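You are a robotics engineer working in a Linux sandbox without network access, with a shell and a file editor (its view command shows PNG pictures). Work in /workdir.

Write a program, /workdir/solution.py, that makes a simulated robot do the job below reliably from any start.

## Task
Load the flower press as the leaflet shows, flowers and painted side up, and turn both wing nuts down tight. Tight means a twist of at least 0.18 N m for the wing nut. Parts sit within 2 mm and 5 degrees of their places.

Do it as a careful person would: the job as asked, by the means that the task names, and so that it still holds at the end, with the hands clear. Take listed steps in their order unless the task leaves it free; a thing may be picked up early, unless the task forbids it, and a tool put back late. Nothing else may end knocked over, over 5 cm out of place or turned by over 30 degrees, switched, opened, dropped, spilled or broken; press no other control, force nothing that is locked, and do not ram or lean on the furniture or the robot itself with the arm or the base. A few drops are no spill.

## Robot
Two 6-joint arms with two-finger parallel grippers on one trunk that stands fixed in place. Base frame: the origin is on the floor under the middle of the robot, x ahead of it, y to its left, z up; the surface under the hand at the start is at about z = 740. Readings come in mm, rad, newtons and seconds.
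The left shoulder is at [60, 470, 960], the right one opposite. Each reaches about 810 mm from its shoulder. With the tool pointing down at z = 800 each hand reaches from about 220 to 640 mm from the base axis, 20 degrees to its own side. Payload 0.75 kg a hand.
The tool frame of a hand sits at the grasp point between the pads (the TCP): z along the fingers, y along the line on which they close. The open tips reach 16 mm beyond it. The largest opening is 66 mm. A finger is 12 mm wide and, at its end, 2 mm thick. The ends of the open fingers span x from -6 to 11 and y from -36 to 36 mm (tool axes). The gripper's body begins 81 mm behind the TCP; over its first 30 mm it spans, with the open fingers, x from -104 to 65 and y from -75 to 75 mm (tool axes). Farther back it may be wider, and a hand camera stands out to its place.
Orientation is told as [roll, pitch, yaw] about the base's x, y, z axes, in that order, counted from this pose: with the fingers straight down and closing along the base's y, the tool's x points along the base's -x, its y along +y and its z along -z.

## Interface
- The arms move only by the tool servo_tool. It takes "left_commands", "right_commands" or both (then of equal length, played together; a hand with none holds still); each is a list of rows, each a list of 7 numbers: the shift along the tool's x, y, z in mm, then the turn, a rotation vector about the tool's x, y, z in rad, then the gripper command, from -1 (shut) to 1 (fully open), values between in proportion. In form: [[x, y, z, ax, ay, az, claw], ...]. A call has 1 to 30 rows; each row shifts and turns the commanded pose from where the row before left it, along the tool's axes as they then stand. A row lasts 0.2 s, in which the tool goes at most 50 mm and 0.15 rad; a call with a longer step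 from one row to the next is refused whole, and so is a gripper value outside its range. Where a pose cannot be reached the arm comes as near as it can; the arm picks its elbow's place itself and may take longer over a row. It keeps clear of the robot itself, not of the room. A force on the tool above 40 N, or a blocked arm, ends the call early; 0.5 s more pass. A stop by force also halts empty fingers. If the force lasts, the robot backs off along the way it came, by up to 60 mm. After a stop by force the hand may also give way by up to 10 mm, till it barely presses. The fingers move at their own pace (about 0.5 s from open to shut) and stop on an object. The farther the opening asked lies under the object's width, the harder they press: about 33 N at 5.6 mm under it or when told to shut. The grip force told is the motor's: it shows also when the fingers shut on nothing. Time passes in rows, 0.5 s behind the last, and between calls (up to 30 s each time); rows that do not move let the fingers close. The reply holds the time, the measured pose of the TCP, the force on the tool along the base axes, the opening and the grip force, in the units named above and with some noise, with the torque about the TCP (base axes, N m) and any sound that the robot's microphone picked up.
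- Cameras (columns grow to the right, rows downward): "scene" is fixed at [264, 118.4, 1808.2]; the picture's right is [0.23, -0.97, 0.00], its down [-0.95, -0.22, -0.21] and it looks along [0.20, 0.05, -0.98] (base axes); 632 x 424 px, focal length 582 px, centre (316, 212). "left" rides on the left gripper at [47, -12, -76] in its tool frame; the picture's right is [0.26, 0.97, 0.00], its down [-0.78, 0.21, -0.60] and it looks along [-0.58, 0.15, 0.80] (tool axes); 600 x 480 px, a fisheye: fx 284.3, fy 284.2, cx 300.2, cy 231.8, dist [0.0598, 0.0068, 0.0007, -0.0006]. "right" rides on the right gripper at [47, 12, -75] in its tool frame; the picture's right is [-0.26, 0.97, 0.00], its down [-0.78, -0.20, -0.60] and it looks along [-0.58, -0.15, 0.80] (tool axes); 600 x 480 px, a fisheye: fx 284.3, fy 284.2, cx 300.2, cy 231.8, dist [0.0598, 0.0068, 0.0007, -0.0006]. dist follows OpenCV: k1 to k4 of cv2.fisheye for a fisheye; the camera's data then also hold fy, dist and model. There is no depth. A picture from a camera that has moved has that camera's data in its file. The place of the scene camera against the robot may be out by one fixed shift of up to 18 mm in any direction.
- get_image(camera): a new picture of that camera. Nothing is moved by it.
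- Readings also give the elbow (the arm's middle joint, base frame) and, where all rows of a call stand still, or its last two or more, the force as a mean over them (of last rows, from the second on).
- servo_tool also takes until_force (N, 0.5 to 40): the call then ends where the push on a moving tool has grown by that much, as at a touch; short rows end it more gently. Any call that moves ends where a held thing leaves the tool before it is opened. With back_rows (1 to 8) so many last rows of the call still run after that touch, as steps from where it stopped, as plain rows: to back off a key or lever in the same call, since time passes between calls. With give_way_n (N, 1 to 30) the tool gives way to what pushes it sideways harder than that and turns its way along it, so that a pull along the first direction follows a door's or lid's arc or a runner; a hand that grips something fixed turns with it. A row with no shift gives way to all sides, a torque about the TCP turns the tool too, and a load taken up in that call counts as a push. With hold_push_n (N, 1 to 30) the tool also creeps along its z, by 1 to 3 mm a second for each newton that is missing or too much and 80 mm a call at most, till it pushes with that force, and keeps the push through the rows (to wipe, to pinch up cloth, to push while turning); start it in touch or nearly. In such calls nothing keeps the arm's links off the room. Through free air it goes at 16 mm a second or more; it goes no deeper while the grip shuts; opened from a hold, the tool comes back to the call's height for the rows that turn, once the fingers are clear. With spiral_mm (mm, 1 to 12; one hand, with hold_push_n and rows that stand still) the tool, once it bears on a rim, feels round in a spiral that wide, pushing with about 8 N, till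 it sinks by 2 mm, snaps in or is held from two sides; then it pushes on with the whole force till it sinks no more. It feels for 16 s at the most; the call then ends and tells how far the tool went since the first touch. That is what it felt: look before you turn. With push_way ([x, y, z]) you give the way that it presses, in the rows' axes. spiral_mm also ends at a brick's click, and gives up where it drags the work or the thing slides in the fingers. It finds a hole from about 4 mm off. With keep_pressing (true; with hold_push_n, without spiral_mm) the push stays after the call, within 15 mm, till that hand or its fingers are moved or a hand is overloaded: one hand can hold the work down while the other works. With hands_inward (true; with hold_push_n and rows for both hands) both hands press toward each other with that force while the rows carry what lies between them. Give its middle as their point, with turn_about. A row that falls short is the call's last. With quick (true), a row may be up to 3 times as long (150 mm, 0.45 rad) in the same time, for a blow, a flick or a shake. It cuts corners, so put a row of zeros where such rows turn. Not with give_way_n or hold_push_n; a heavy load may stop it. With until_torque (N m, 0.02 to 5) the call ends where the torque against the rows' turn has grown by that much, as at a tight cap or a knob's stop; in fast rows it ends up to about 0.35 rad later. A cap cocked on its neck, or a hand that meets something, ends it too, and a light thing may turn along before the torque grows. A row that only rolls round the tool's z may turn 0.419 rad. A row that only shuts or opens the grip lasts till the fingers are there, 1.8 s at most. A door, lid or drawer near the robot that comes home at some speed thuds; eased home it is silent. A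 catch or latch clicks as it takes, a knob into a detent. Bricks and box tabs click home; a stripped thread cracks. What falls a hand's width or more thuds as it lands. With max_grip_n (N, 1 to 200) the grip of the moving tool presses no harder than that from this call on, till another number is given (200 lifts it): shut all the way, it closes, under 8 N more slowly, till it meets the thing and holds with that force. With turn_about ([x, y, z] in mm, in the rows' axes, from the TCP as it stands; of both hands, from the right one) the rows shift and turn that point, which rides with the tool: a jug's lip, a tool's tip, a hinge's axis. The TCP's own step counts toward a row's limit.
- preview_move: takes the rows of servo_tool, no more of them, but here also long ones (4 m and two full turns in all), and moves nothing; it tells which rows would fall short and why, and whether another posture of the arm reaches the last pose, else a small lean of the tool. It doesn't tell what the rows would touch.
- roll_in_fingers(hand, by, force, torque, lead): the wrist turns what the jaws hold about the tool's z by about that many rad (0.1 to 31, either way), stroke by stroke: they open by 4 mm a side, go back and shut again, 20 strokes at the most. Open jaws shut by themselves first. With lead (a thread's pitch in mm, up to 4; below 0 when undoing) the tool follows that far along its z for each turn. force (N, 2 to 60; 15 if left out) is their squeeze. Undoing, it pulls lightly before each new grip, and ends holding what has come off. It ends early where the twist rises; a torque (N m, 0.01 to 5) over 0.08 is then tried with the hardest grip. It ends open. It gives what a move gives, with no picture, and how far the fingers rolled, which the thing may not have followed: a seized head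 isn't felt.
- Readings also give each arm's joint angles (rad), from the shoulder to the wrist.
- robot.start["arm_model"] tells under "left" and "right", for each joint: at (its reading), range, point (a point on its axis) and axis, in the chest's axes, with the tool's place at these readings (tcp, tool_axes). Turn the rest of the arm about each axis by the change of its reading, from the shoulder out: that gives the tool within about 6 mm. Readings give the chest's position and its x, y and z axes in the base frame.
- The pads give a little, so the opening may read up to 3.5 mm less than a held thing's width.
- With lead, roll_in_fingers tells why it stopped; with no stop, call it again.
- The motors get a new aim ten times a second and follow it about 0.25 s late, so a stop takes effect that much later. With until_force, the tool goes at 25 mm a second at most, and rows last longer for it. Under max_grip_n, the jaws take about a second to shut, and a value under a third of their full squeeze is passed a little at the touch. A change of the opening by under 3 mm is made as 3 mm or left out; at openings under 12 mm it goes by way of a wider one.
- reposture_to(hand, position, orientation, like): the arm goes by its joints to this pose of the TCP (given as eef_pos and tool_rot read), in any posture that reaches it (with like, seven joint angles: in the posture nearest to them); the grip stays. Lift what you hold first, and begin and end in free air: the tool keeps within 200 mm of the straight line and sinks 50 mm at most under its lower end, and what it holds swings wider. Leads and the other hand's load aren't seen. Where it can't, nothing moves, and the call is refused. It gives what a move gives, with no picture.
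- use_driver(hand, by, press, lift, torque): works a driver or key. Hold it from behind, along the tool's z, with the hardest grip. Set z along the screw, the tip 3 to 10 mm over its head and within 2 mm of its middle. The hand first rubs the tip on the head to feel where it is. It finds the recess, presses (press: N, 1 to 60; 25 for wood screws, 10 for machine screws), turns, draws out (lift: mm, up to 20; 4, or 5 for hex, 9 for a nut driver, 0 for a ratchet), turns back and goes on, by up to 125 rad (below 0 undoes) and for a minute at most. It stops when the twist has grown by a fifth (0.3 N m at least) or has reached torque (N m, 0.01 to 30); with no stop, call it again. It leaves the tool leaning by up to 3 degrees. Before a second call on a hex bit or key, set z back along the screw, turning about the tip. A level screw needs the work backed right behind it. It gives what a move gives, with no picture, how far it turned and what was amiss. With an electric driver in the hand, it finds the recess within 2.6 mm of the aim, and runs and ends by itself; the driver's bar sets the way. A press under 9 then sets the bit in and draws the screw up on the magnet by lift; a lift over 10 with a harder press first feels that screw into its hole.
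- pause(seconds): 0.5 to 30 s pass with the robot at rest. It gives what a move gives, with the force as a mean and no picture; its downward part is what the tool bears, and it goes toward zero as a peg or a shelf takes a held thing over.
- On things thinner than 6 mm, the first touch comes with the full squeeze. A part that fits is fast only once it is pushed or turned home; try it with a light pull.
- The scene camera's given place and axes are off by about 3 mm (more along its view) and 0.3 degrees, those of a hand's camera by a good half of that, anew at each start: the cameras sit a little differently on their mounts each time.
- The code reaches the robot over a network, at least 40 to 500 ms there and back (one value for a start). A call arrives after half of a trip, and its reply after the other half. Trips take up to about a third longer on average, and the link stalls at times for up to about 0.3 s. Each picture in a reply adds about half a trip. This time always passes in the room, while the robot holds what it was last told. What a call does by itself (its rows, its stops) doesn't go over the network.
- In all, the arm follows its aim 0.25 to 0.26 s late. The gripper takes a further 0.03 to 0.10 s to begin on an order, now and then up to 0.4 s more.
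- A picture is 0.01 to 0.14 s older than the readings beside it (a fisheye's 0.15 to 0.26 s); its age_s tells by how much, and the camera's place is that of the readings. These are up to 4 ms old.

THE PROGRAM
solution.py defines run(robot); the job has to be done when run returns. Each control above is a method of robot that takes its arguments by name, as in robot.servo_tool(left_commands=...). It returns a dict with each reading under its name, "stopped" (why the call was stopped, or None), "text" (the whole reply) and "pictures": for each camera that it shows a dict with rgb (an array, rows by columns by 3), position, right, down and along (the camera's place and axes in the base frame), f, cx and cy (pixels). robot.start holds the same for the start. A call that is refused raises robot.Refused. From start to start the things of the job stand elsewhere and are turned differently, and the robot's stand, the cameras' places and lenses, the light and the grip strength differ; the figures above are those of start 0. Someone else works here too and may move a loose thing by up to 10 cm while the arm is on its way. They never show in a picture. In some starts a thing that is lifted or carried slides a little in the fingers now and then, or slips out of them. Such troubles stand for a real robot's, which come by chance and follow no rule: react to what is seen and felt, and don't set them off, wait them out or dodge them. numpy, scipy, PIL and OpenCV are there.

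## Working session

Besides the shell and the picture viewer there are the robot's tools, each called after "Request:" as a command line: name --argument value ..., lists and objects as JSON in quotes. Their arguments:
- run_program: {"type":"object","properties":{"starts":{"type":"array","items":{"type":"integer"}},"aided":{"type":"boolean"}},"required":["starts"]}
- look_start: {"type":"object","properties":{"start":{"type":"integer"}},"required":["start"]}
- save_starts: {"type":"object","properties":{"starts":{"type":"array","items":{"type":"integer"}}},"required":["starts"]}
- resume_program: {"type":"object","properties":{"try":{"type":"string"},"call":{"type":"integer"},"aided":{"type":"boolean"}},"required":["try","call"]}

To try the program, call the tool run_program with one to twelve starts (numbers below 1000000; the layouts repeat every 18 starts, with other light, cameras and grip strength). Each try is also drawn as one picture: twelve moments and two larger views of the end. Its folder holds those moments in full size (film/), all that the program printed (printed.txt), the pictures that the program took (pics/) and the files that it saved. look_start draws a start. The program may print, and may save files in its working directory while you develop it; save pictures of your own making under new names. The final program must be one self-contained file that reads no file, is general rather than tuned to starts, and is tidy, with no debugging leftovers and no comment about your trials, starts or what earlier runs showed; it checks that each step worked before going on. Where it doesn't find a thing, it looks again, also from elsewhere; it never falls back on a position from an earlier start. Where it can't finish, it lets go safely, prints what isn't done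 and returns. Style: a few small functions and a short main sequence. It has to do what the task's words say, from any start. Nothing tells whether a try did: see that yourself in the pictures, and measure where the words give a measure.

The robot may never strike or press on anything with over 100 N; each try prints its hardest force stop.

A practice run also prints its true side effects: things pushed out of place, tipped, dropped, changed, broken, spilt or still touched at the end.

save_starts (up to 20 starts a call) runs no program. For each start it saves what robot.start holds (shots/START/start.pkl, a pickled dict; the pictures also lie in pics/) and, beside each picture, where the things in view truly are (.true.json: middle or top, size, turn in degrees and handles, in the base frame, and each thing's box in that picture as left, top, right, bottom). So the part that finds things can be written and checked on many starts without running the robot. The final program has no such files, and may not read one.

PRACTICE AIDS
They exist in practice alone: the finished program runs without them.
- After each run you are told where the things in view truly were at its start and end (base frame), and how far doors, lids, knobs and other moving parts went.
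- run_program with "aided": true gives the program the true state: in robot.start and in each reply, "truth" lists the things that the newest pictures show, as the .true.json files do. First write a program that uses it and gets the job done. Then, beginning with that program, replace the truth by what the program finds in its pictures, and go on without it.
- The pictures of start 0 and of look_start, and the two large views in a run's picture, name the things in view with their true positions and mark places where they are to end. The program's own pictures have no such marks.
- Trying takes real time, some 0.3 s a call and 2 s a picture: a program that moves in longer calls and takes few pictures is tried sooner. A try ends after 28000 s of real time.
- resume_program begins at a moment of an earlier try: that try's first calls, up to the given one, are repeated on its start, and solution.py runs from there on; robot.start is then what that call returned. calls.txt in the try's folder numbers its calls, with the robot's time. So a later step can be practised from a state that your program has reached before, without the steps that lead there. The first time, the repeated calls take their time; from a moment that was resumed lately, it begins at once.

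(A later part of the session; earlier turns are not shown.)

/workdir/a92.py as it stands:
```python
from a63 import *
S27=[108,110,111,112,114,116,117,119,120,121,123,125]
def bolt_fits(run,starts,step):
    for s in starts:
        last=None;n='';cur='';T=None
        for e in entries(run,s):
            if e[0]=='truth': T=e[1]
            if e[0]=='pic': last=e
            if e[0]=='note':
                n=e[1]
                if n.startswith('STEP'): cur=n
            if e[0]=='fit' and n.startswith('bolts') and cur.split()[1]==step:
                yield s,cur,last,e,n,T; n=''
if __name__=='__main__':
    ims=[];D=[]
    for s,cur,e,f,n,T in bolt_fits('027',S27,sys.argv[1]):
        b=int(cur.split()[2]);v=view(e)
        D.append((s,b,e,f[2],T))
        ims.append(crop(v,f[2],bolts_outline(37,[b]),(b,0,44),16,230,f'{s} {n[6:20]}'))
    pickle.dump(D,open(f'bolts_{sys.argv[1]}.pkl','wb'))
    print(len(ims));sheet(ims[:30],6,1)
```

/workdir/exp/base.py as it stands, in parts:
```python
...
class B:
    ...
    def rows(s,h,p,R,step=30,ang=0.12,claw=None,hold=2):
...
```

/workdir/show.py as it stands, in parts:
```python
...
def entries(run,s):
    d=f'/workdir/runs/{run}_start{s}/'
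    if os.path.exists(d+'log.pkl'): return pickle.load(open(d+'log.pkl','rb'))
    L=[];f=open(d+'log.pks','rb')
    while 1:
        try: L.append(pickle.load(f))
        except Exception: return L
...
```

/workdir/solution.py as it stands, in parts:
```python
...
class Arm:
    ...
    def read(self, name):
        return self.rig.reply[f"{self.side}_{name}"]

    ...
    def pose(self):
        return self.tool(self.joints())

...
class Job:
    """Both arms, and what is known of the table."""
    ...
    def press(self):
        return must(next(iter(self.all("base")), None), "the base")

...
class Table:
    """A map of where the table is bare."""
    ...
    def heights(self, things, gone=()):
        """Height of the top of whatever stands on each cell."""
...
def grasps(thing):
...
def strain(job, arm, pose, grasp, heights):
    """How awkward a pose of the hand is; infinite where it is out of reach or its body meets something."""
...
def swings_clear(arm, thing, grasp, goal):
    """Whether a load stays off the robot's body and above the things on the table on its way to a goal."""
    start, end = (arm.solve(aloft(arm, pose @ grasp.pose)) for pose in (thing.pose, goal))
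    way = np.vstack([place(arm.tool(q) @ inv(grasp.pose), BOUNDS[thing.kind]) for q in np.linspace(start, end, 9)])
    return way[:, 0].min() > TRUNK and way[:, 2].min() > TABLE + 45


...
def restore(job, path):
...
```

```bash
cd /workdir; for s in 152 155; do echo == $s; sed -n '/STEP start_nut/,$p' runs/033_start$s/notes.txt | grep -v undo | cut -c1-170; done
```

```text
== 152
STEP start_nut -70
STEP <lambda> - t 469.4 call 183
plan ('right', 'nut', array([ 295., -182.,  740.]), 0, np.float64(0.0), array([274., -68., 802.]))
plan ('right', 'nut', array([ 295., -182.,  740.]), 0, np.float64(0.0), array([274., -68., 802.]))
refit nut [ 1.88  1.   -0.03 -2.1  -1.73  0.05] 0.74
refit nut [ 0.26 -0.25 -0.01 -1.05 -6.57 -0.39] 0.76
at grasp [ 0.36  1.08  0.17 -0.1  -0.04 -4.11]
in hand nut [-0.32  1.26 -0.09  4.77 -1.65  0.  ] 0.76 32.7 [-0.7   0.12 22.73]
press [-2.28 -1.75  0.13  0.61 -2.5   1.24] 0.84
bolts [-0.09 -0.4   0.02 -0.26  0.07 -0.4 ] 0.78
in hand nut [-0.04 -0.2  -0.07 -1.   14.29  0.07] 0.65 32.7 [-0.57 -0.06 22.7 ]
lined up 4 [-0.16 -0.07] [4.14]
in hand nut [ 0.13  0.2  -0.08  7.73 -0.92 -0.1 ] 0.66 32.7 [-0.45  0.05 22.62]
SUNK nut [2.32] 0.015 [2.1, 3.2, 2.4]
   started t 533.2 lag [21. 17.] q5 2.48 Tz 0.1 w 32.7 24.7  
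FOOT [-70.39  -0.36  43.77] [([280.0, -1.0, 771.0], -90.0), ([280.0, -71.0, 807.0], -172.0)]
press [ 0.34 -0.58 -0.13  0.89 -0.6  -5.1 ] 0.69
nut [-0.2 -0.4  5.9] 1.73 0.75
truth [([280.0, -1.0, 771.0], -90.0), ([280.0, -71.0, 807.0], -171.0)]
press [ 0.64  0.09  0.1   2.03  0.75 -0.66] 0.75
STEP tighten -70
press [-0.49 -0.54 -0.17  2.97  1.97  2.69] 0.85
holder 53.5
nut [-1.8 -0.1  6. ] 1.71 0.68
nut [-1.2 -0.6  8. ] 1.7 0.68
nut [-2.5  0.3  4.3] 1.71 0.67
truth [([279.0, -1.0, 771.0], -90.0), ([279.0, -71.0, 807.0], -172.0)]
STROKE 1 0.0 False
nut [ 0.1 -0.5  6. ] 1.09 0.67
nut [ 0.8 -1.2  7.9] 1.09 0.7
nut [-0.4 -0.1  4.2] 1.09 0.59
truth [([279.0, -1.0, 771.0], -90.0), ([279.0, -71.0, 806.0], -26.0)]
STROKE 2 0.0 False
nut [-0.6  0.9  5.8] 1.14 0.65
nut [-0.   0.4  7.5] 1.14 0.67
nut [-1.5  1.6  3.8] 1.15 0.54
truth [([279.0, -2.0, 771.0], -90.0), ([279.0, -72.0, 806.0], 157.0)]
STROKE 3 0.0 False
nut [-0.8  0.1  5.1] 1.13 0.66
nut [-0.2 -0.3  6.5] 1.13 0.69
nut [-1.5  0.8  2.9] 1.14 0.57
truth [([279.0, -2.0, 771.0], -90.0), ([279.0, -72.0, 805.0], -24.0)]
STROKE 4 0.0 False
nut [-0.2  0.1  4.6] 1.12 0.71
nut [ 0.5 -0.5  6.4] 1.12 0.7
nut [-1.1  0.7  2.4] 1.12 0.55
truth [([279.0, -2.0, 771.0], -90.0), ([279.0, -72.0, 805.0], 155.0)]
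STROKE 5 0.0 False
nut [-0.   0.1  4. ] 1.15 0.65
nut [ 0.5 -0.3  5.4] 1.14 0.67
nut [-0.5  0.5  2.3] 1.15 0.58
truth [([279.0, -2.0, 771.0], -90.0), ([279.0, -72.0, 804.0], -23.0)]
STROKE 6 0.0 False
nut [-0.5  0.6  3.4] 1.13 0.66
nut [-0.   0.2  4.8] 1.13 0.69
nut [-1.3  1.2  1.5] 1.13 0.59
truth [([279.0, -2.0, 771.0], -90.0), ([279.0, -72.0, 804.0], 156.0)]
STROKE 7 0.0 False
nut [-0.1  0.5  3.3] 1.09 0.66
nut [0.4 0.1 4.8] 1.09 0.71
nut [-0.7  1.   1.1] 1.09 0.58
truth [([279.0, -2.0, 771.0], -90.0), ([279.0, -72.0, 803.0], -26.0)]
STROKE 8 0.0 False
nut [-0.8  0.2  2.6] 1.11 0.69
nut [-0.2 -0.3  4.2] 1.11 0.7
nut [-1.4  0.6  0.8] 1.11 0.58
truth [([279.0, -2.0, 771.0], -90.0), ([279.0, -72.0, 803.0], 155.0)]
STROKE 9 0.0 False
nut [-0.6  0.5  2.1] 1.16 0.64
nut [-0.1 -0.   3.7] 1.16 0.67
nut [-1.3  1.   0.3] 1.16 0.58
truth [([279.0, -2.0, 771.0], -90.0), ([279.0, -72.0, 802.0], -23.0)]
STROKE 10 0.0 False
nut [-0.8  0.6  1.4] 1.16 0.6
nut [-0.  -0.   3.2] 1.15 0.63
nut [-1.3  1.  -0.4] 1.16 0.54
truth [([279.0, -2.0, 771.0], -90.0), ([279.0, -72.0, 802.0], 157.0)]
stopped right stopped in row 16 (right hand): the torque grew by the amount asked; the commanded pose is now the measured one []
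   roll t 856.9 lag [24.  0.] q5 -0.01 Tz 0.2 w 19.7 7.0 stopped in row 16 (right hand): the torque grew by the amount asked; t 
   roll t 858.1 lag [ 7. 14.] q5 0.0 Tz 0.34 w 19.7 6.8  
   roll t 859.4 lag [ 7. 20.] q5 0.01 Tz 0.48 w 19.7 6.9  
   roll t 860.6 lag [ 7. 35.] q5 0.02 Tz 0.63 w 20.0 7.6  
   roll t 861.9 lag [ 7. 36.] q5 0.04 Tz 0.75 w 20.2 8.8  
   roll t 863.1 lag [ 7. 43.] q5 0.05 Tz 0.75 w 20.8 9.9  
   roll t 864.8 lag [ 9. 38.] q5 0.08 Tz 0.62 w 21.3 13.1  
   roll t 866.0 lag [10. 44.] q5 0.09 Tz 0.76 w 21.6 13.1  
   roll t 867.2 lag [10. 55.] q5 0.1 Tz 0.94 w 21.9 14.2  
stopped right stopped in row 5 (right hand): the held thing left the tool; the commanded pose is now the measured one []
STROKE 11 0.1 True
nut [-2.6  0.8  1.5] 0.3 0.7
nut [-2.3  0.5  2.5] 0.3 0.7
nut [-3.4  1.5 -0.2] 0.29 0.67
truth [([278.0, -2.0, 771.0], -91.0), ([277.0, -72.0, 802.0], 107.0)]
stopped right stopped in row 11 (right hand): the torque grew by the amount asked; the commanded pose is now the measured one []
   roll t 896.1 lag [24.  0.] q5 0.04 Tz 0.1 w 18.6 2.3 stopped in row 11 (right hand): the torque grew by the amount asked; t 
   roll t 898.6 lag [13. 34.] q5 0.05 Tz 0.54 w 18.6 1.9  
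   roll t 899.8 lag [13. 48.] q5 0.06 Tz 0.79 w 18.6 3.0  
stopped right stopped in row 5 (right hand): the held thing left the tool; the commanded pose is now the measured one []
STROKE 12 0.01 True
nut [-0.4 -0.3  1.2] 0.29 0.73
nut [-0.  -0.6  2.2] 0.29 0.75
nut [-1.   0.2 -1.2] 0.31 0.62
truth [([278.0, -2.0, 771.0], -91.0), ([277.0, -72.0, 802.0], 107.0)]
stopped right None ['right hand out of reach, approached as far as the arm can: row 27 (row 27: joint 6 at its end (1 is at the shoulder); short by 1.0 mm and 0.052 rad)'
nut [-3.5 -7.9  0.3] 0.99 0.21
nut [-5.1 -7.2  2.6] 1.02 0.22
nut [-3.7 -8.3 -1.4] 1.12 0.22
truth [([271.0, -12.0, 775.0], -93.0), ([266.0, -83.0, 802.0], 105.0)]
stopped right stopped in row 6 (right hand): the held thing left the tool; the commanded pose is now the measured one []
   roll t 931.2 lag [23.  0.] q5 -1.51 Tz -0.09 w 18.1 0.2 stopped in row 6 (right hand): the held thing left the tool; the comma 
stopped right stopped in row 12 (right hand): the torque grew by the amount asked; the commanded pose is now the measured one []
   roll t 951.1 lag [23.  0.] q5 0.11 Tz 0.13 w 19.2 3.6 stopped in row 12 (right hand): the torque grew by the amount asked; t 
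   roll t 952.3 lag [17. 16.] q5 0.12 Tz 0.27 w 19.2 3.4  
   roll t 953.5 lag [16. 28.] q5 0.13 Tz 0.38 w 19.2 3.7  
   roll t 954.7 lag [17. 37.] q5 0.14 Tz 0.65 w 19.2 4.0  
stopped right stopped in row 5 (right hand): the held thing left the tool; the commanded pose is now the measured one []
STROKE again (np.float64(0.01090716356513774), np.True_)
nut [-2.4  4.2  1.4] 0.27 0.62
nut [-1.8  3.7  3.2] 0.27 0.72
nut [-3.1  4.7 -0.7] 0.25 0.56
truth [([275.0, -6.0, 773.0], -92.0), ([271.0, -76.0, 802.0], 106.0)]
stopped right stopped in row 12 (right hand): the torque grew by the amount asked; the commanded pose is now the measured one []
   roll t 983.4 lag [23.  0.] q5 0.13 Tz 0.14 w 19.4 6.5 stopped in row 12 (right hand): the torque grew by the amount asked; t 
   roll t 984.6 lag [21. 22.] q5 0.13 Tz 0.28 w 19.2 6.0  
   roll t 985.9 lag [20. 28.] q5 0.14 Tz 0.44 w 19.2 6.4  
   roll t 987.1 lag [20. 38.] q5 0.15 Tz 0.51 w 19.4 6.1  
   roll t 988.3 lag [20. 45.] q5 0.16 Tz 0.63 w 19.7 7.1  
   roll t 990.1 lag [20. 45.] q5 0.18 Tz 0.63 w 20.5 6.2  
   roll t 991.3 lag [20. 53.] q5 0.2 Tz 0.74 w 20.8 7.3  
   roll t 992.5 lag [20. 63.] q5 0.21 Tz 0.83 w 21.1 7.8  
   roll t 993.7 lag [20. 70.] q5 0.22 Tz 0.95 w 21.6 9.6  
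stopped right stopped in row 5 (right hand): the held thing left the tool; the commanded pose is now the measured one []
STROKE again (np.float64(0.07754146404677092), np.True_)
nut [-0.4  0.8  1.7] 0.27 0.68
nut [0.2 0.4 3.2] 0.27 0.75
nut [-1.1  1.1 -0.8] 0.25 0.53
truth [([275.0, -5.0, 773.0], -92.0), ([272.0, -76.0, 802.0], 106.0)]
stopped right stopped in row 8 (right hand): the torque grew by the amount asked; the commanded pose is now the measured one []
   roll t 1018.0 lag [23.  0.] q5 0.02 Tz 0.09 w 19.4 3.8 stopped in row 8 (right hand): the torque grew by the amount asked; th 
   roll t 1020.4 lag [10. 26.] q5 0.04 Tz 0.35 w 19.4 4.1  
   roll t 1021.7 lag [10. 31.] q5 0.05 Tz 0.51 w 19.7 5.8  
   roll t 1022.9 lag [10. 37.] q5 0.07 Tz 0.57 w 20.0 8.0  
   roll t 1024.1 lag [10. 47.] q5 0.08 Tz 0.68 w 20.0 7.6  
stopped right stopped in row 5 (right hand): the held thing left the tool; the commanded pose is now the measured one []
STROKE again (np.float64(0.03871281201478699), np.True_)
nut [-1.7  1.4  1.6] 0.27 0.65
nut [-1.1  0.9  3.1] 0.27 0.7
nut [-2.5  1.6 -0.8] 0.25 0.5
truth [([274.0, -5.0, 773.0], -93.0), ([270.0, -75.0, 802.0], 106.0)]
== 155
STEP start_nut -70
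STEP <lambda> - t 457.1 call 186
plan ('right', 'nut', array([ 356., -165.,  740.]), 0, np.float64(0.0), array([278., -71., 802.]))
plan ('right', 'nut', array([ 356., -165.,  740.]), 0, np.float64(0.0), array([278., -71., 802.]))
refit nut [-0.39  1.64 -0.03 -2.33 -5.39 10.62] 0.67
refit nut [  5.78   1.6    0.     0.04  -0.03 340.  ] 0.01
TROUBLE the nut is not where it was
STEP <lambda> - t 470.9 call 194
small [416.88 235.71 750.  ] [0.86, 0.76, 0.57] ('washer', array([415.22, 235.11, 755.65]), np.float64(1.0))
small [410.92  88.67 750.  ] [0.85, 0.68, 0.62] ('washer', array([409.25,  87.79, 755.79]), np.float64(1.0))
small [ 354.52 -165.    750.  ] [] None
small [ 277.98 -225.36  750.  ] [0.63] ('nut', array([ 277.87, -226.31,  740.01]), np.float64(1.0))
small [ 294.9  -141.22  750.  ] [0.59] ('nut', array([ 293.04, -140.41,  740.03]), np.float64(1.0))
groups {} [('base', 0.82, 276.0, -1.0, 754.0), ('board', 0.93, 427.0, -309.0, 762.0), ('fern', 0.92, 543.0, -15.0, 757.0), ('violet', 0.92, 527.0, 503.0, 758.0), ('daisy'
plan ('right', 'nut', array([ 278., -226.,  740.]), 0, np.float64(0.2), array([276., -71., 802.]))
plan ('right', 'nut', array([ 278., -226.,  740.]), 0, np.float64(0.3), array([276., -71., 802.]))
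refit nut [ 0.11  0.57 -0.03 -2.11 -8.36  0.67] 0.73
refit nut [-0.29 -0.01  0.   -1.36 -6.49 -0.88] 0.7
at grasp [-0.01  0.23 -0.58 -1.45 -1.06  3.45]
in hand nut [ -0.15   0.66  -0.18   3.24 -10.25  -0.  ] 0.76 32.6 [-0.25  0.36 23.37]
press [ 0.31 -0.93 -0.35  1.47 -1.01 -0.24] 0.82
bolts [-0.02 -0.28  0.02 -0.29  0.06 -0.43] 0.78
in hand nut [  0.26  -0.06  -0.32   0.91 -12.71  -0.05] 0.72 32.6 [-0.15  0.29 23.02]
lined up 3 [-0.31 -0.24] [4.6]
in hand nut [ 0.32  0.17 -0.3   2.31 -9.43  0.01] 0.75 32.6 [ 0.06  0.43 22.7 ]
SUNK nut [0.53] 0.015 [-1.2, -4.8, 0.9]
in hand nut [-0.1  -0.   -0.06  3.47 -6.91  0.07] 0.77 32.6 [-0.13  0.39 22.63]
SUNK nut [1.63] 0.026 [-0.7, -4.7, 5.5]
   started t 710.0 lag [22.  5.] q5 2.49 Tz 0.02 w 32.6 22.8  
FOOT [-69.94  -1.08  44.06] [([288.0, -1.0, 771.0], -94.0), ([283.0, -71.0, 807.0], 14.0)]
press [  0.56  -4.58  -0.45   0.26  -0.09 -53.89] 0.73
nut [-0.9 -0.5  3.3] 1.82 0.74
truth [([288.0, -1.0, 771.0], -94.0), ([284.0, -71.0, 807.0], 14.0)]
press [-0.66  0.32 -0.42 -0.15  1.02  2.88] 0.8
STEP tighten -70
press [-0.3   0.39  0.19 -0.91  1.93 -3.41] 0.89
holder 53.3
nut [ 0.7 -0.9  5.9] 1.84 0.67
nut [ 1.  -1.3  7.4] 1.82 0.66
nut [ 0.1 -0.4  4. ] 1.84 0.73
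truth [([288.0, -2.0, 771.0], -93.0), ([284.0, -71.0, 807.0], 15.0)]
STROKE 1 0.0 False
nut [ 0.9 -0.9  5.5] 1.1 0.69
nut [ 1.5 -1.3  7. ] 1.1 0.69
nut [ 0.3 -0.6  3.7] 1.1 0.65
truth [([288.0, -2.0, 771.0], -93.0), ([284.0, -72.0, 806.0], 153.0)]
STROKE 2 0.0 False
nut [-1.2  0.6  4.9] 1.12 0.66
nut [-0.6  0.2  6.3] 1.11 0.69
nut [-1.7  0.9  3.6] 1.12 0.59
truth [([288.0, -2.0, 771.0], -93.0), ([284.0, -72.0, 806.0], -26.0)]
STROKE 3 0.0 False
nut [-0.5  0.2  4.8] 1.13 0.68
nut [ 0.  -0.1  6. ] 1.13 0.69
nut [-1.   0.7  2.6] 1.14 0.56
truth [([288.0, -2.0, 771.0], -93.0), ([283.0, -72.0, 805.0], 155.0)]
STROKE 4 0.0 False
nut [-0.2 -0.1  4.5] 1.16 0.67
nut [ 0.6 -0.6  6.2] 1.15 0.63
nut [-1.   0.4  2.3] 1.15 0.59
truth [([288.0, -2.0, 771.0], -93.0), ([283.0, -72.0, 805.0], -24.0)]
STROKE 5 0.0 False
nut [ 0.  -0.4  4.1] 1.17 0.67
nut [ 0.8 -0.9  5.6] 1.16 0.65
nut [-0.9  0.2  2. ] 1.17 0.6
truth [([288.0, -2.0, 771.0], -93.0), ([283.0, -72.0, 804.0], 157.0)]
STROKE 6 0.0 False
nut [-0.1 -0.1  3.5] 1.2 0.72
nut [ 0.7 -0.6  5.1] 1.2 0.67
nut [-0.7  0.3  1.9] 1.2 0.67
truth [([288.0, -3.0, 771.0], -94.0), ([283.0, -72.0, 804.0], -21.0)]
STROKE 7 0.0 False
nut [-0.2  0.2  3.1] 1.19 0.68
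nut [ 0.5 -0.2  4.6] 1.18 0.67
nut [-1.1  0.8  1. ] 1.2 0.62
truth [([288.0, -3.0, 771.0], -94.0), ([283.0, -72.0, 803.0], 158.0)]
STROKE 8 0.0 False
nut [-0.2  0.1  2.4] 1.18 0.7
nut [ 0.7 -0.5  4. ] 1.18 0.68
nut [-1.   0.6  0.6] 1.19 0.64
truth [([287.0, -3.0, 771.0], -94.0), ([283.0, -73.0, 803.0], -22.0)]
STROKE 9 0.0 False
nut [-0.4  0.1  1.7] 1.2 0.64
nut [ 0.5 -0.5  3.5] 1.19 0.63
nut [-1.1  0.6  0. ] 1.2 0.58
truth [([287.0, -3.0, 771.0], -94.0), ([283.0, -73.0, 802.0], 158.0)]
STROKE 10 0.0 False
nut [-0.5 -0.   1.2] 1.21 0.65
nut [ 0.1 -0.4  2.5] 1.21 0.7
nut [-1.5  0.6 -0.7] 1.21 0.56
truth [([287.0, -3.0, 771.0], -94.0), ([283.0, -73.0, 802.0], -21.0)]
stopped right stopped in row 17 (right hand): the torque grew by the amount asked; the commanded pose is now the measured one []
   roll t 998.0 lag [23.  0.] q5 0.06 Tz 0.07 w 19.7 6.4 stopped in row 17 (right hand): the torque grew by the amount asked; t 
   roll t 999.1 lag [ 8. 21.] q5 0.06 Tz 0.33 w 19.7 6.1  
   roll t 1000.1 lag [ 8. 35.] q5 0.07 Tz 0.52 w 19.7 6.7  
   roll t 1001.2 lag [ 9. 45.] q5 0.08 Tz 0.7 w 19.9 7.5  
stopped right stopped in row 5 (right hand): the held thing left the tool; the commanded pose is now the measured one []
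STROKE 11 0.02 True
nut [-1.   0.4  1.1] 0.34 0.73
nut [-0.5  0.1  2.3] 0.34 0.73
nut [-1.6  0.8 -0.2] 0.34 0.68
truth [([287.0, -3.0, 771.0], -94.0), ([282.0, -72.0, 802.0], -71.0)]
stopped right stopped in row 10 (right hand): the torque grew by the amount asked; the commanded pose is now the measured one []
   roll t 1027.6 lag [23.  0.] q5 0.08 Tz -0.02 w 18.2 2.5 stopped in row 10 (right hand): the torque grew by the amount asked; t 
   roll t 1029.7 lag [14. 34.] q5 0.09 Tz 0.46 w 18.2 2.3  
   roll t 1030.8 lag [14. 51.] q5 0.09 Tz 0.64 w 18.5 2.0  
   roll t 1031.8 lag [14. 63.] q5 0.1 Tz 0.87 w 18.5 2.0  
STROKE 12 0.01 True
nut [-1.9  0.8  0.4] 0.33 0.72
nut [-0.9 -0.1  2.5] 0.33 0.72
nut [-2.5  1.2 -0.9] 0.33 0.66
truth [([287.0, -3.0, 771.0], -94.0), ([281.0, -72.0, 802.0], -71.0)]
stopped right None ['right hand out of reach, approached as far as the arm can: row 25 (row 25: joint 6 at its end (1 is at the shoulder); short by 2.0 mm and 0.052 rad)'
nut [-5.2 -5.5  0.5] 1.09 0.24
nut [-8.4 -8.1  2.5] 0.49 0.25
nut [-8.3 -8.1 -1.6] 0.75 0.23
truth [([278.0, -12.0, 774.0], -96.0), ([271.0, -83.0, 802.0], -73.0)]
stopped right stopped in row 15 (right hand): the torque grew by the amount asked; the commanded pose is now the measured one []
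   roll t 1072.3 lag [23.  0.] q5 0.15 Tz 0.13 w 19.2 4.5 stopped in row 15 (right hand): the torque grew by the amount asked; t 
   roll t 1074.4 lag [11. 18.] q5 0.17 Tz 0.3 w 19.7 5.8  
   roll t 1075.5 lag [11. 26.] q5 0.19 Tz 0.52 w 19.7 5.7  
   roll t 1076.6 lag [11. 44.] q5 0.19 Tz 0.78 w 19.7 6.1  
stopped right stopped in row 5 (right hand): the held thing left the tool; the commanded pose is now the measured one []
STROKE again (np.float64(0.0021619026117039863), np.True_)
nut [-2.2  3.9  1.1] 0.29 0.73
nut [-1.3  3.   2.9] 0.29 0.71
nut [-2.6  3.8 -0.5] 0.27 0.58
truth [([280.0, -7.0, 773.0], -97.0), ([271.0, -77.0, 802.0], -74.0)]
stopped right stopped in row 10 (right hand): the torque grew by the amount asked; the commanded pose is now the measured one []
   roll t 1101.2 lag [23.  0.] q5 0.15 Tz 0.08 w 18.7 3.1 stopped in row 10 (right hand): the torque grew by the amount asked; t 
   roll t 1102.3 lag [12. 17.] q5 0.15 Tz 0.29 w 18.7 3.1  
   roll t 1103.3 lag [13. 34.] q5 0.15 Tz 0.46 w 18.7 2.8  
   roll t 1104.4 lag [13. 48.] q5 0.16 Tz 0.6 w 19.0 3.5  
   roll t 1105.4 lag [12. 56.] q5 0.17 Tz 0.87 w 19.0 3.1  
stopped right stopped in row 5 (right hand): the held thing left the tool; the commanded pose is now the measured one []
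STROKE again (np.float64(0.017688658916475697), np.True_)
nut [-1.   0.8  1.6] 0.29 0.7
nut [-0.6  0.5  2.5] 0.3 0.73
nut [-1.9  1.5 -0.3] 0.28 0.58
truth [([279.0, -6.0, 773.0], -97.0), ([269.0, -76.0, 802.0], -74.0)]
stopped right stopped in row 10 (right hand): the torque grew by the amount asked; the commanded pose is now the measured one []
   roll t 1128.8 lag [23.  0.] q5 0.12 Tz 0.02 w 19.2 4.6 stopped in row 10 (right hand): the torque grew by the amount asked; t 
   roll t 1129.9 lag [ 9. 19.] q5 0.12 Tz 0.3 w 19.2 4.4  
   roll t 1131.0 lag [10. 32.] q5 0.13 Tz 0.42 w 19.2 3.8  
   roll t 1132.0 lag [10. 31.] q5 0.15 Tz 0.51 w 19.7 6.0  
   roll t 1133.1 lag [11. 42.] q5 0.16 Tz 0.55 w 19.9 6.6  
   roll t 1134.7 lag [10. 45.] q5 0.18 Tz 0.61 w 20.4 10.2  
   roll t 1135.7 lag [10. 57.] q5 0.18 Tz 0.84 w 20.4 10.7  
   roll t 1136.8 lag [10. 65.] q5 0.2 Tz 0.85 w 20.6 11.5  
   roll t 1137.8 lag [11. 76.] q5 0.21 Tz 1.07 w 20.9 12.6  
stopped right stopped in row 5 (right hand): the held thing left the tool; the commanded pose is now the measured one []
STROKE again (np.float64(0.07630950887476937), np.True_)
nut [-2.  1.  1.] 0.29 0.67
nut [-1.1  0.3  2.9] 0.3 0.73
nut [-2.7  1.4 -0.6] 0.29 0.58
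truth [([278.0, -6.0, 773.0], -98.0), ([268.0, -75.0, 802.0], -75.0)]
```

```bash
cd /workdir && for s in 152 155; do echo == $s; grep undo runs/033_start$s/notes.txt | awk '{print $9,$10,$11,$12}' | tr '\n' ';' | cut -c1-3000; echo; done; grep -m3 undo runs/033_start152/notes.txt; sed -n '/STEP start_nut/,$p' runs/033_start146/notes.txt | grep -v undo | cut -c1-170 | head -70
```

```text
== 152

== 155

STEP start_nut -70
STEP <lambda> - t 514.6 call 218
plan ('right', 'nut', array([ 280., -180.,  740.]), 0, np.float64(0.0), array([278., -69., 802.]))
plan ('right', 'nut', array([ 280., -180.,  740.]), 0, np.float64(0.0), array([278., -69., 802.]))
refit nut [-0.2  -0.07  0.01 -4.26 -3.47  7.35] 0.79
refit nut [ 0.27 -0.02 -0.02 -1.51 -4.23 -4.37] 0.74
at grasp [0.46 0.15 0.53 0.38 2.95 4.76]
in hand nut [ 0.02  0.39 -0.12  1.69  5.54 -0.  ] 0.76 32.5 [-0.44  0.23 22.36]
press [-0.15  0.02 -0.19 -0.53 -2.75  0.13] 0.82
bolts [-7.58  5.07  0.    0.17  0.09  0.26] 0.33
in hand nut [  0.13  -0.    -0.14   0.7  -10.92  -0.01] 0.75 32.5 [-0.43  0.22 22.19]
lined up 5 [-0.16  0.33] [5.4]
in hand nut [ -2.39  -0.53   0.11   5.1  652.7    0.46] 0.58 32.5 [ 4.57 -0.37 21.79]
SUNK nut [4.44] 0.015 [-1.0, -0.3, 0.1]
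stopped right stopped in row 18 (right hand): the held thing left the tool; the commanded pose is now the measured one []
   started t 571.1 lag [23.  0.] q5 2.26 Tz 0.03 w 0.0 10.4 stopped in row 18 (right hand): the held thing left the tool; the comm 
FOOT [-68.14   6.69  39.61] [([308.0, -27.0, 771.0], -124.0)]
press [-4.14  9.91 -0.01 -0.16  0.01 54.87] 0.26
TROUBLE the press is not where it was
STEP <lambda> - t 578.0 call 250
small [378.09 122.18 750.  ] [0.84, 0.6, 0.44] ('washer', array([376.84, 122.28, 755.94]), np.float64(1.0))
small [498.84 133.92 750.  ] [0.87, 0.62, 0.45] ('washer', array([498.03, 133.56, 755.69]), np.float64(1.0))
small [ 401.79 -135.11  750.  ] [0.7] ('nut', array([ 401.82, -135.88,  739.94]), np.float64(1.0))
groups {} [('base', 0.86, 305.0, -28.0, 754.0), ('board', 0.95, 429.0, -383.0, 753.0), ('fern', 0.94, 573.0, -69.0, 755.0), ('pad', 0.93, 561.0, 287.0, 757.0), ('pad', 0.
STEP tighten -70
press [ 0.7  -0.42  0.48  1.84  3.34  1.11] 0.84
holder 53.3
nut [-0.2 -1.9  6.1] 0.99 0.25
nut [1.4 0.3 7.9] 0.89 0.23
nut [ 0.3 -3.6  4. ] 1.09 0.25
truth [([308.0, -28.0, 771.0], -124.0)]
STROKE 1 0.0 False
nut [ 2.  -5.5  5.5] 0.97 0.27
nut [ 2.9 -6.1  7.5] 0.97 0.28
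nut [ 1.2 -4.9  3.6] 0.97 0.33
truth [([308.0, -28.0, 771.0], -124.0)]
STROKE 2 0.0 False
nut [3.2 4.  4.5] 0.82 0.28
nut [ 1.9 -2.2  6.8] 0.94 0.29
nut [1.9 5.1 3.1] 0.82 0.27
truth [([308.0, -28.0, 771.0], -124.0)]
STROKE 3 0.0 False
nut [3.3 4.3 4.6] 0.79 0.29
nut [3.5 4.3 6.2] 0.78 0.29
nut [-0.5  0.4  2.3] 0.9 0.28
truth [([309.0, -29.0, 771.0], -124.0)]
STROKE 4 0.0 False
nut [-2.4 -4.1  3.8] 0.98 0.32
nut [0.5 0.1 5.9] 0.91 0.28
nut [-3.9 -2.8  1.7] 0.96 0.28
truth [([309.0, -29.0, 771.0], -124.0)]
STROKE 5 0.0 False
nut [-1.  -0.4  3.2] 0.94 0.29
nut [2.3 3.8 5.5] 0.84 0.28
nut [-1.6  3.6  1.4] 0.94 0.28
truth [([309.0, -29.0, 771.0], -124.0)]
STROKE 6 0.0 False
nut [2.6 5.  3.1] 0.81 0.28
nut [1.7 2.  4.9] 0.94 0.3
nut [1.4 6.3 0.6] 0.8 0.3
truth [([309.0, -29.0, 771.0], -124.0)]
STROKE 7 0.0 False
nut [-2.2 -4.7  2.7] 0.98 0.28
nut [ 0.6 -3.7  4.6] 1.01 0.29
nut [0.3 0.5 0.4] 0.85 0.27
truth [([309.0, -29.0, 771.0], -124.0)]
STROKE 8 0.0 False
nut [0.2 2.9 1.9] 0.85 0.33
nut [1.1 2.1 3.7] 0.85 0.33
nut [-1.3  4.4  0. ] 0.83 0.3
```

```bash
cd /workdir
cat > a134.py <<'EOF'
from a92 import *
import glob
for run in ('030','032'):
  for d in sorted(glob.glob(f'runs/{run}_start*')):
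    s=int(d.split('start')[1]);cur=None;rows={-70:[],70:[]};rolls={-70:0,70:0};done=set();F={}
    for e in entries(run,s):
        if e[0]=='note' and e[1].startswith('STEP'):
            w=e[1].split()
            if cur: done.add(cur)
            cur=int(w[2]) if w[1]=='tighten' and int(w[2]) not in done else None
        if e[0]=='note' and cur and ' roll ' in e[1]: rolls[cur]+=1
        if e[0]=='truth' and cur and e[1]:
            g=lambda k:sorted([t for t in e[1] if k in t['name'] and t['centre'][2]>780 and 'rest' not in t['name']],key=lambda t:t['centre'][1]*np.sign(-cur))
            N,W,B=g('wing'),g('washer'),g('board')
            if len(N)==2 and len(W)==2 and B:
                f=lambda t:''.join(str(int(z)%10) for z in t['foot_top_z'])
                r=(f(N[0]),f(B[0]),f(W[0]),f(W[1]))
                if not rows[cur] or rows[cur][-1]!=r: rows[cur].append(r)
    for k,R in rows.items():
        if len(R)<5: continue
        out=[];last=None
        for r in R:
            if r[1:]!=last: out.append(f'{r[0]}:{r[1]},{r[2]},{r[3]}')
            last=r[1:]
        print(run,s,f'{k:3d}','RAMP' if rolls[k]>45 else 'hard',' '.join(out))
EOF
python a134.py | cut -c1-200
```

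```text
030 126 -70 RAMP 85:80,02,02 85:81,13,03 74:80,02,02 52:91,13,13 20:81,02,13
030 127 -70 RAMP 85:80,02,02 85:81,03,02 75:80,02,02 52:91,13,13 20:81,02,13 30:91,13,13
030 127  70 hard 85:91,13,13 85:81,13,02 20:80,02,02 20:81,02,02
030 129 -70 RAMP 85:80,02,02 85:81,13,03 75:81,13,02 74:81,03,03 53:91,13,13 20:81,03,13
030 131 -70 hard 85:80,02,02 52:91,13,13 20:81,02,13
030 131  70 RAMP 85:91,13,13 85:81,13,02 20:81,02,02 20:81,02,13
030 136 -70 RAMP 85:80,02,02 85:81,13,03 75:80,02,02 52:91,13,13 20:81,03,13 20:81,02,13
030 136  70 hard 85:91,13,13 85:81,13,02 20:81,02,02 20:80,02,02
030 139 -70 RAMP 85:80,02,02 52:91,13,13 20:81,03,13 20:81,13,13
030 139  70 hard 85:91,13,13 86:81,13,02 20:81,03,02 20:80,02,02 20:81,02,03
030 140 -70 hard 85:80,02,02 85:81,13,03 53:91,13,13 20:81,02,13
030 140  70 hard 85:91,13,13 86:81,13,02 20:80,02,02
030 142 -70 RAMP 85:80,02,02 52:91,13,13 20:81,02,13 20:81,03,13
030 142  70 hard 85:91,13,13 86:81,13,02 20:81,02,02 20:80,02,02 29:71,02,03
030 143 -70 RAMP 85:80,02,02 85:81,13,02 53:91,13,13 20:81,02,13 20:72,02,13 20:81,02,13 20:73,02,25 20:82,02,13 20:82,02,14 20:91,13,13
032 146 -70 RAMP 85:80,02,02 85:81,13,03 85:81,13,02 75:80,02,02 53:91,13,13 20:81,02,13 20:81,03,13 30:91,13,13
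032 146  70 RAMP 85:91,13,13 86:82,13,13 64:81,13,13 30:81,13,03 20:81,02,02 30:91,13,13
032 148 -70 RAMP 85:80,02,02 85:81,03,02 75:80,02,02 52:91,13,13 20:81,03,13 20:81,13,13 30:91,13,13
032 148  70 RAMP 85:91,13,13 87:82,14,14 76:82,14,13 75:82,13,13 20:81,13,03 30:91,13,13
032 150 -70 hard 85:80,02,02 85:81,13,02 53:91,13,13 20:81,02,13 20:91,13,13
032 150  70 hard 85:91,13,13 86:81,13,03 86:81,13,02 20:81,02,02 20:80,02,02 20:91,13,13
032 151 -70 hard 85:80,02,02 85:81,13,03 75:81,13,02 53:91,13,13 20:81,02,13 29:71,02,13 20:81,02,13
032 151  70 hard 85:81,13,02 75:71,13,02 20:71,03,02 20:80,02,02 29:70,02,02 20:81,02,02
032 152 -70 RAMP 85:80,02,02 85:81,13,02 64:80,02,02 52:91,13,13 20:81,13,13 30:91,13,13
032 152  70 hard 85:91,13,13 86:81,13,02 20:80,02,02 20:91,03,13
032 153 -70 hard 85:80,02,02 85:91,13,13 75:81,13,03 53:91,13,13 20:81,02,13 20:91,13,13
032 153  70 RAMP 85:91,13,13 86:81,13,02 20:81,02,02 20:80,02,02 30:91,13,13
032 155 -70 hard 85:80,02,02 85:81,13,02 53:91,13,13 20:81,02,13 29:71,02,13 20:91,03,13
032 155  70 hard 85:91,13,03 86:71,13,02 64:71,13,92 53:71,13,02 31:71,13,92 20:71,02,02 20:70,02,02 19:70,92,02 29:70,02,02 20:91,02,02
032 156 -70 RAMP 85:80,02,02 85:81,13,02 75:80,02,02 52:91,13,13 20:81,02,13 30:91,13,13
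032 156  70 RAMP 85:91,13,13 86:81,13,13 75:81,13,03 42:81,13,02 42:81,13,03 31:81,13,02 20:81,02,13 30:91,13,13
032 158 -70 hard 85:80,02,02 85:81,13,03 85:81,13,02 53:91,13,13 20:81,02,13 29:71,02,13 20:91,03,13
032 158  70 hard 85:91,13,03 86:81,13,02 75:71,13,02 63:81,13,02 53:71,13,02 42:81,13,02 41:71,13,02 20:80,02,02 29:70,02,02 20:81,02,02
032 159 -70 hard 85:80,02,02 86:81,13,02 85:80,02,02 53:91,13,13 20:81,02,13 30:91,13,13
032 159  70 hard 85:91,13,13 86:81,13,02 20:80,02,02 20:91,13,13
032 161 -70 hard 85:80,02,02 85:81,13,03 85:81,13,02 53:91,13,13 20:81,02,13 20:91,03,13
032 161  70 hard 85:91,13,03 85:81,13,02 20:80,02,02 20:91,13,02
```

```bash
cd /workdir
cat > a135.py <<'EOF'
from a92 import *
import glob,re
R={}
for run in ('030','032'):
  for d in sorted(glob.glob(f'runs/{run}_start*')):
    cur=None
    for l in open(d+'/notes.txt'):
        if l.startswith('STEP'): cur=l.split()[1]
        if l.startswith('bolts'):
            v=[float(x) for x in re.findall(r'-?\d+\.?\d*',l)]
            R.setdefault((run,cur),[]).append((v[-1],round(np.hypot(*v[:2]),1),int(d.split('start')[1])))
for k,v in R.items(): print(k,len(v),sorted(v)[:10],'largest shifts',sorted(v,key=lambda a:-a[1])[:4])
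EOF
python a135.py
cat > a136.py <<'EOF'
import sys
exec(open('/workdir/solution.py').read())
note=print
class FakeArm(Arm):
    def __init__(s,side): s.side=side;s.sign=1 if side=='left' else -1;s.barred=[]
job=Job.__new__(Job);job.arms=[FakeArm('left'),FakeArm('right')];job.table=Table();job.mishaps=0;job.dice=np.random.default_rng(0)
restore(job,'runs/032_start160/state_780.pkl')
print(job.press.pose.round(2),job.site.round(2))
p=job.press;H=job.table.heights(job.things,[p])
for g in grasps(p):
    for arm in job.arms:
        a,b=strain(job,arm,p.pose@g.pose,g,H),strain(job,arm,job.site@g.pose,g,H)
        if a<99: print(arm.side,g.pose[:3,3].round(),g.cost,round(a,1),round(b,1),b<99 and swings_clear(arm,p,g,job.site))
EOF
python a136.py | head -60
```

```text
('030', 'add_layer') 96 [(-12.63, np.float64(3.9), 129), (-12.19, np.float64(1.3), 139), (-10.22, np.float64(4.2), 129), (-8.9, np.float64(0.6), 133), (-6.46, np.float64(0.5), 129), (-4.72, np.float64(0.8), 133), (-3.35, np.float64(0.7), 139), (-3.28, np.float64(0.6), 127), (-2.94, np.float64(0.5), 132), (-2.88, np.float64(0.4), 140)] largest shifts [(-10.22, np.float64(4.2), 129), (-12.63, np.float64(3.9), 129), (12.69, np.float64(2.2), 135), (0.29, np.float64(1.6), 140)]
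('030', 'add_washer') 24 [(-0.15, np.float64(0.5), 143), (-0.15, np.float64(1.5), 139), (-0.11, np.float64(0.7), 132), (-0.06, np.float64(0.5), 136), (-0.06, np.float64(1.3), 129), (-0.06, np.float64(1.4), 142), (-0.05, np.float64(0.9), 140), (-0.04, np.float64(0.9), 127), (-0.03, np.float64(1.0), 140), (-0.03, np.float64(3.3), 127)] largest shifts [(-0.03, np.float64(3.3), 127), (0.21, np.float64(1.5), 131), (-0.15, np.float64(1.5), 139), (0.05, np.float64(1.5), 142)]
('030', 'start_nut') 23 [(0.0, np.float64(0.1), 140), (0.0, np.float64(0.3), 136), (-0.0, np.float64(0.5), 136), (-0.0, np.float64(0.7), 129), (0.0, np.float64(0.7), 139), (0.0, np.float64(0.8), 131), (-0.0, np.float64(0.8), 143), (0.0, np.float64(0.9), 129), (0.0, np.float64(0.9), 131), (0.0, np.float64(0.9), 132)] largest shifts [(-0.0, np.float64(9.0), 133), (-0.0, np.float64(5.7), 133), (-0.0, np.float64(5.7), 133), (0.0, np.float64(5.4), 133)]
('032', 'add_layer') 97 [(0.54, np.float64(0.7), 156), (0.57, np.float64(0.1), 161), (0.58, np.float64(0.0), 152), (0.58, np.float64(1.1), 153), (0.59, np.float64(0.1), 160), (0.59, np.float64(0.9), 155), (0.6, np.float64(0.7), 153), (0.62, np.float64(0.2), 160), (0.63, np.float64(1.1), 148), (0.63, np.float64(1.1), 153)] largest shifts [(0.86, np.float64(3.0), 159), (0.71, np.float64(2.8), 156), (0.75, np.float64(2.8), 159), (0.83, np.float64(1.8), 158)]
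('032', 'add_washer') 26 [(0.35, np.float64(0.6), 151), (0.41, np.float64(2.0), 148), (0.45, np.float64(0.5), 146), (0.57, np.float64(1.2), 158), (0.61, np.float64(0.3), 153), (0.63, np.float64(3.6), 156), (0.64, np.float64(0.4), 151), (0.65, np.float64(0.4), 146), (0.65, np.float64(0.6), 150), (0.65, np.float64(0.9), 159)] largest shifts [(0.63, np.float64(3.6), 156), (0.41, np.float64(2.0), 148), (0.76, np.float64(1.5), 155), (0.71, np.float64(1.5), 160)]
('032', 'start_nut') 24 [(0.81, np.float64(0.9), 155), (0.81, np.float64(2.1), 155), (0.83, np.float64(0.6), 150), (0.83, np.float64(0.7), 146), (0.83, np.float64(0.7), 150), (0.83, np.float64(0.7), 156), (0.83, np.float64(0.8), 159), (0.83, np.float64(0.8), 159), (0.83, np.float64(0.9), 148), (0.83, np.float64(0.9), 152)] largest shifts [(0.81, np.float64(2.1), 155), (0.83, np.float64(2.0), 160), (0.83, np.float64(1.8), 158), (0.83, np.float64(1.5), 153)]
[[  0.58  -0.81   0.   245.79]
 [  0.81   0.58   0.   160.22]
 [  0.     0.     1.   754.  ]
 [  0.     0.     0.     1.  ]] [[  0.  -1.   0. 273.]
 [  1.   0.   0.   0.]
 [  0.   0.   1. 754.]
 [  0.   0.   0.   1.]]
left [-26.  -2.  44.] 4.0 0.0 2.0 False
right [-27.  -2.  44.] 4.444444444444445 0.7 0.0 False
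left [26.  0. 44.] 0.0 0.0 0.0 False
left [26. -2. 44.] 4.0 0.0 0.0 False
left [26.  2. 44.] 4.0 0.0 0.0 False
left [27.  0. 44.] 0.4444444444444444 0.0 0.0 False
left [27. -2. 44.] 4.444444444444445 0.0 0.0 False
left [27.  2. 44.] 4.444444444444445 0.0 0.0 False
left [29. -0. 44.] 1.7777777777777777 0.1 0.1 False
left [29. -2. 44.] 5.777777777777778 0.1 0.1 False
left [29.  2. 44.] 5.777777777777778 0.1 0.1 False
left [31. -0. 44.] 3.4844444444444447 0.4 0.1 False
left [31. -2. 44.] 7.484444444444445 0.1 0.1 False
left [31.  2. 44.] 7.484444444444445 1.0 0.1 False
left [32. -0. 43.] 5.76 1.1 0.2 False
left [32. -2. 43.] 9.76 0.7 0.2 False
left [32.  2. 43.] 9.76 1.7 inf False
left [34. -0. 43.] 8.604444444444443 1.7 0.9 False
left [34. -2. 43.] 12.604444444444443 1.3 0.3 False
left [34.  2. 43.] 12.604444444444443 2.2 2.2 False
left [-12.   0.  44.] 0.5 0.1 2.3 False
left [-12.  -2.  44.] 4.5 0.0 2.0 False
left [-13.  -2.  44.] 4.944444444444445 0.5 2.5 False
right [-15.  -2.  44.] 6.277777777777778 0.3 0.1 False
left [12.  0. 44.] 0.5 0.0 0.0 False
left [12. -2. 44.] 4.5 0.0 0.0 False
left [12.  2. 44.] 4.5 0.0 0.0 False
left [13.  0. 44.] 0.9444444444444444 0.0 0.0 False
left [13. -2. 44.] 4.944444444444445 0.0 0.0 False
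left [13.  2. 44.] 4.944444444444445 0.0 0.0 False
left [15. -0. 44.] 2.2777777777777777 0.1 0.1 False
left [15. -2. 44.] 6.277777777777778 0.1 0.1 False
left [15.  2. 44.] 6.277777777777778 0.1 0.1 False
left [17. -0. 44.] 3.9844444444444447 0.3 0.1 False
left [17. -2. 44.] 7.984444444444445 0.1 0.1 False
left [17.  2. 44.] 7.984444444444445 0.9 0.1 False
left [18. -0. 43.] 6.26 1.0 0.2 False
left [18. -2. 43.] 10.26 0.7 0.2 False
left [18.  2. 43.] 10.26 1.6 inf False
left [20. -0. 43.] 9.104444444444443 1.6 0.8 False
left [20. -2. 43.] 13.104444444444443 1.2 0.3 False
left [20.  2. 43.] 13.104444444444443 2.2 2.1 False
left [58.  0. 44.] 1.0 0.0 0.0 False
left [58. -2. 44.] 5.0 0.0 0.0 False
left [58.  2. 44.] 5.0 0.0 0.0 False
left [59.  0. 44.] 1.4444444444444444 0.0 0.0 False
left [59. -2. 44.] 5.444444444444445 0.0 0.0 False
left [59.  2. 44.] 5.444444444444445 0.0 0.0 False
left [61. -0. 44.] 2.7777777777777777 0.1 0.1 False
left [61. -2. 44.] 6.777777777777778 0.1 0.1 False
left [61.  2. 44.] 6.777777777777778 0.3 0.1 False
left [63. -0. 44.] 4.484444444444445 0.6 0.1 False
left [63. -2. 44.] 8.484444444444446 0.3 0.1 False
```

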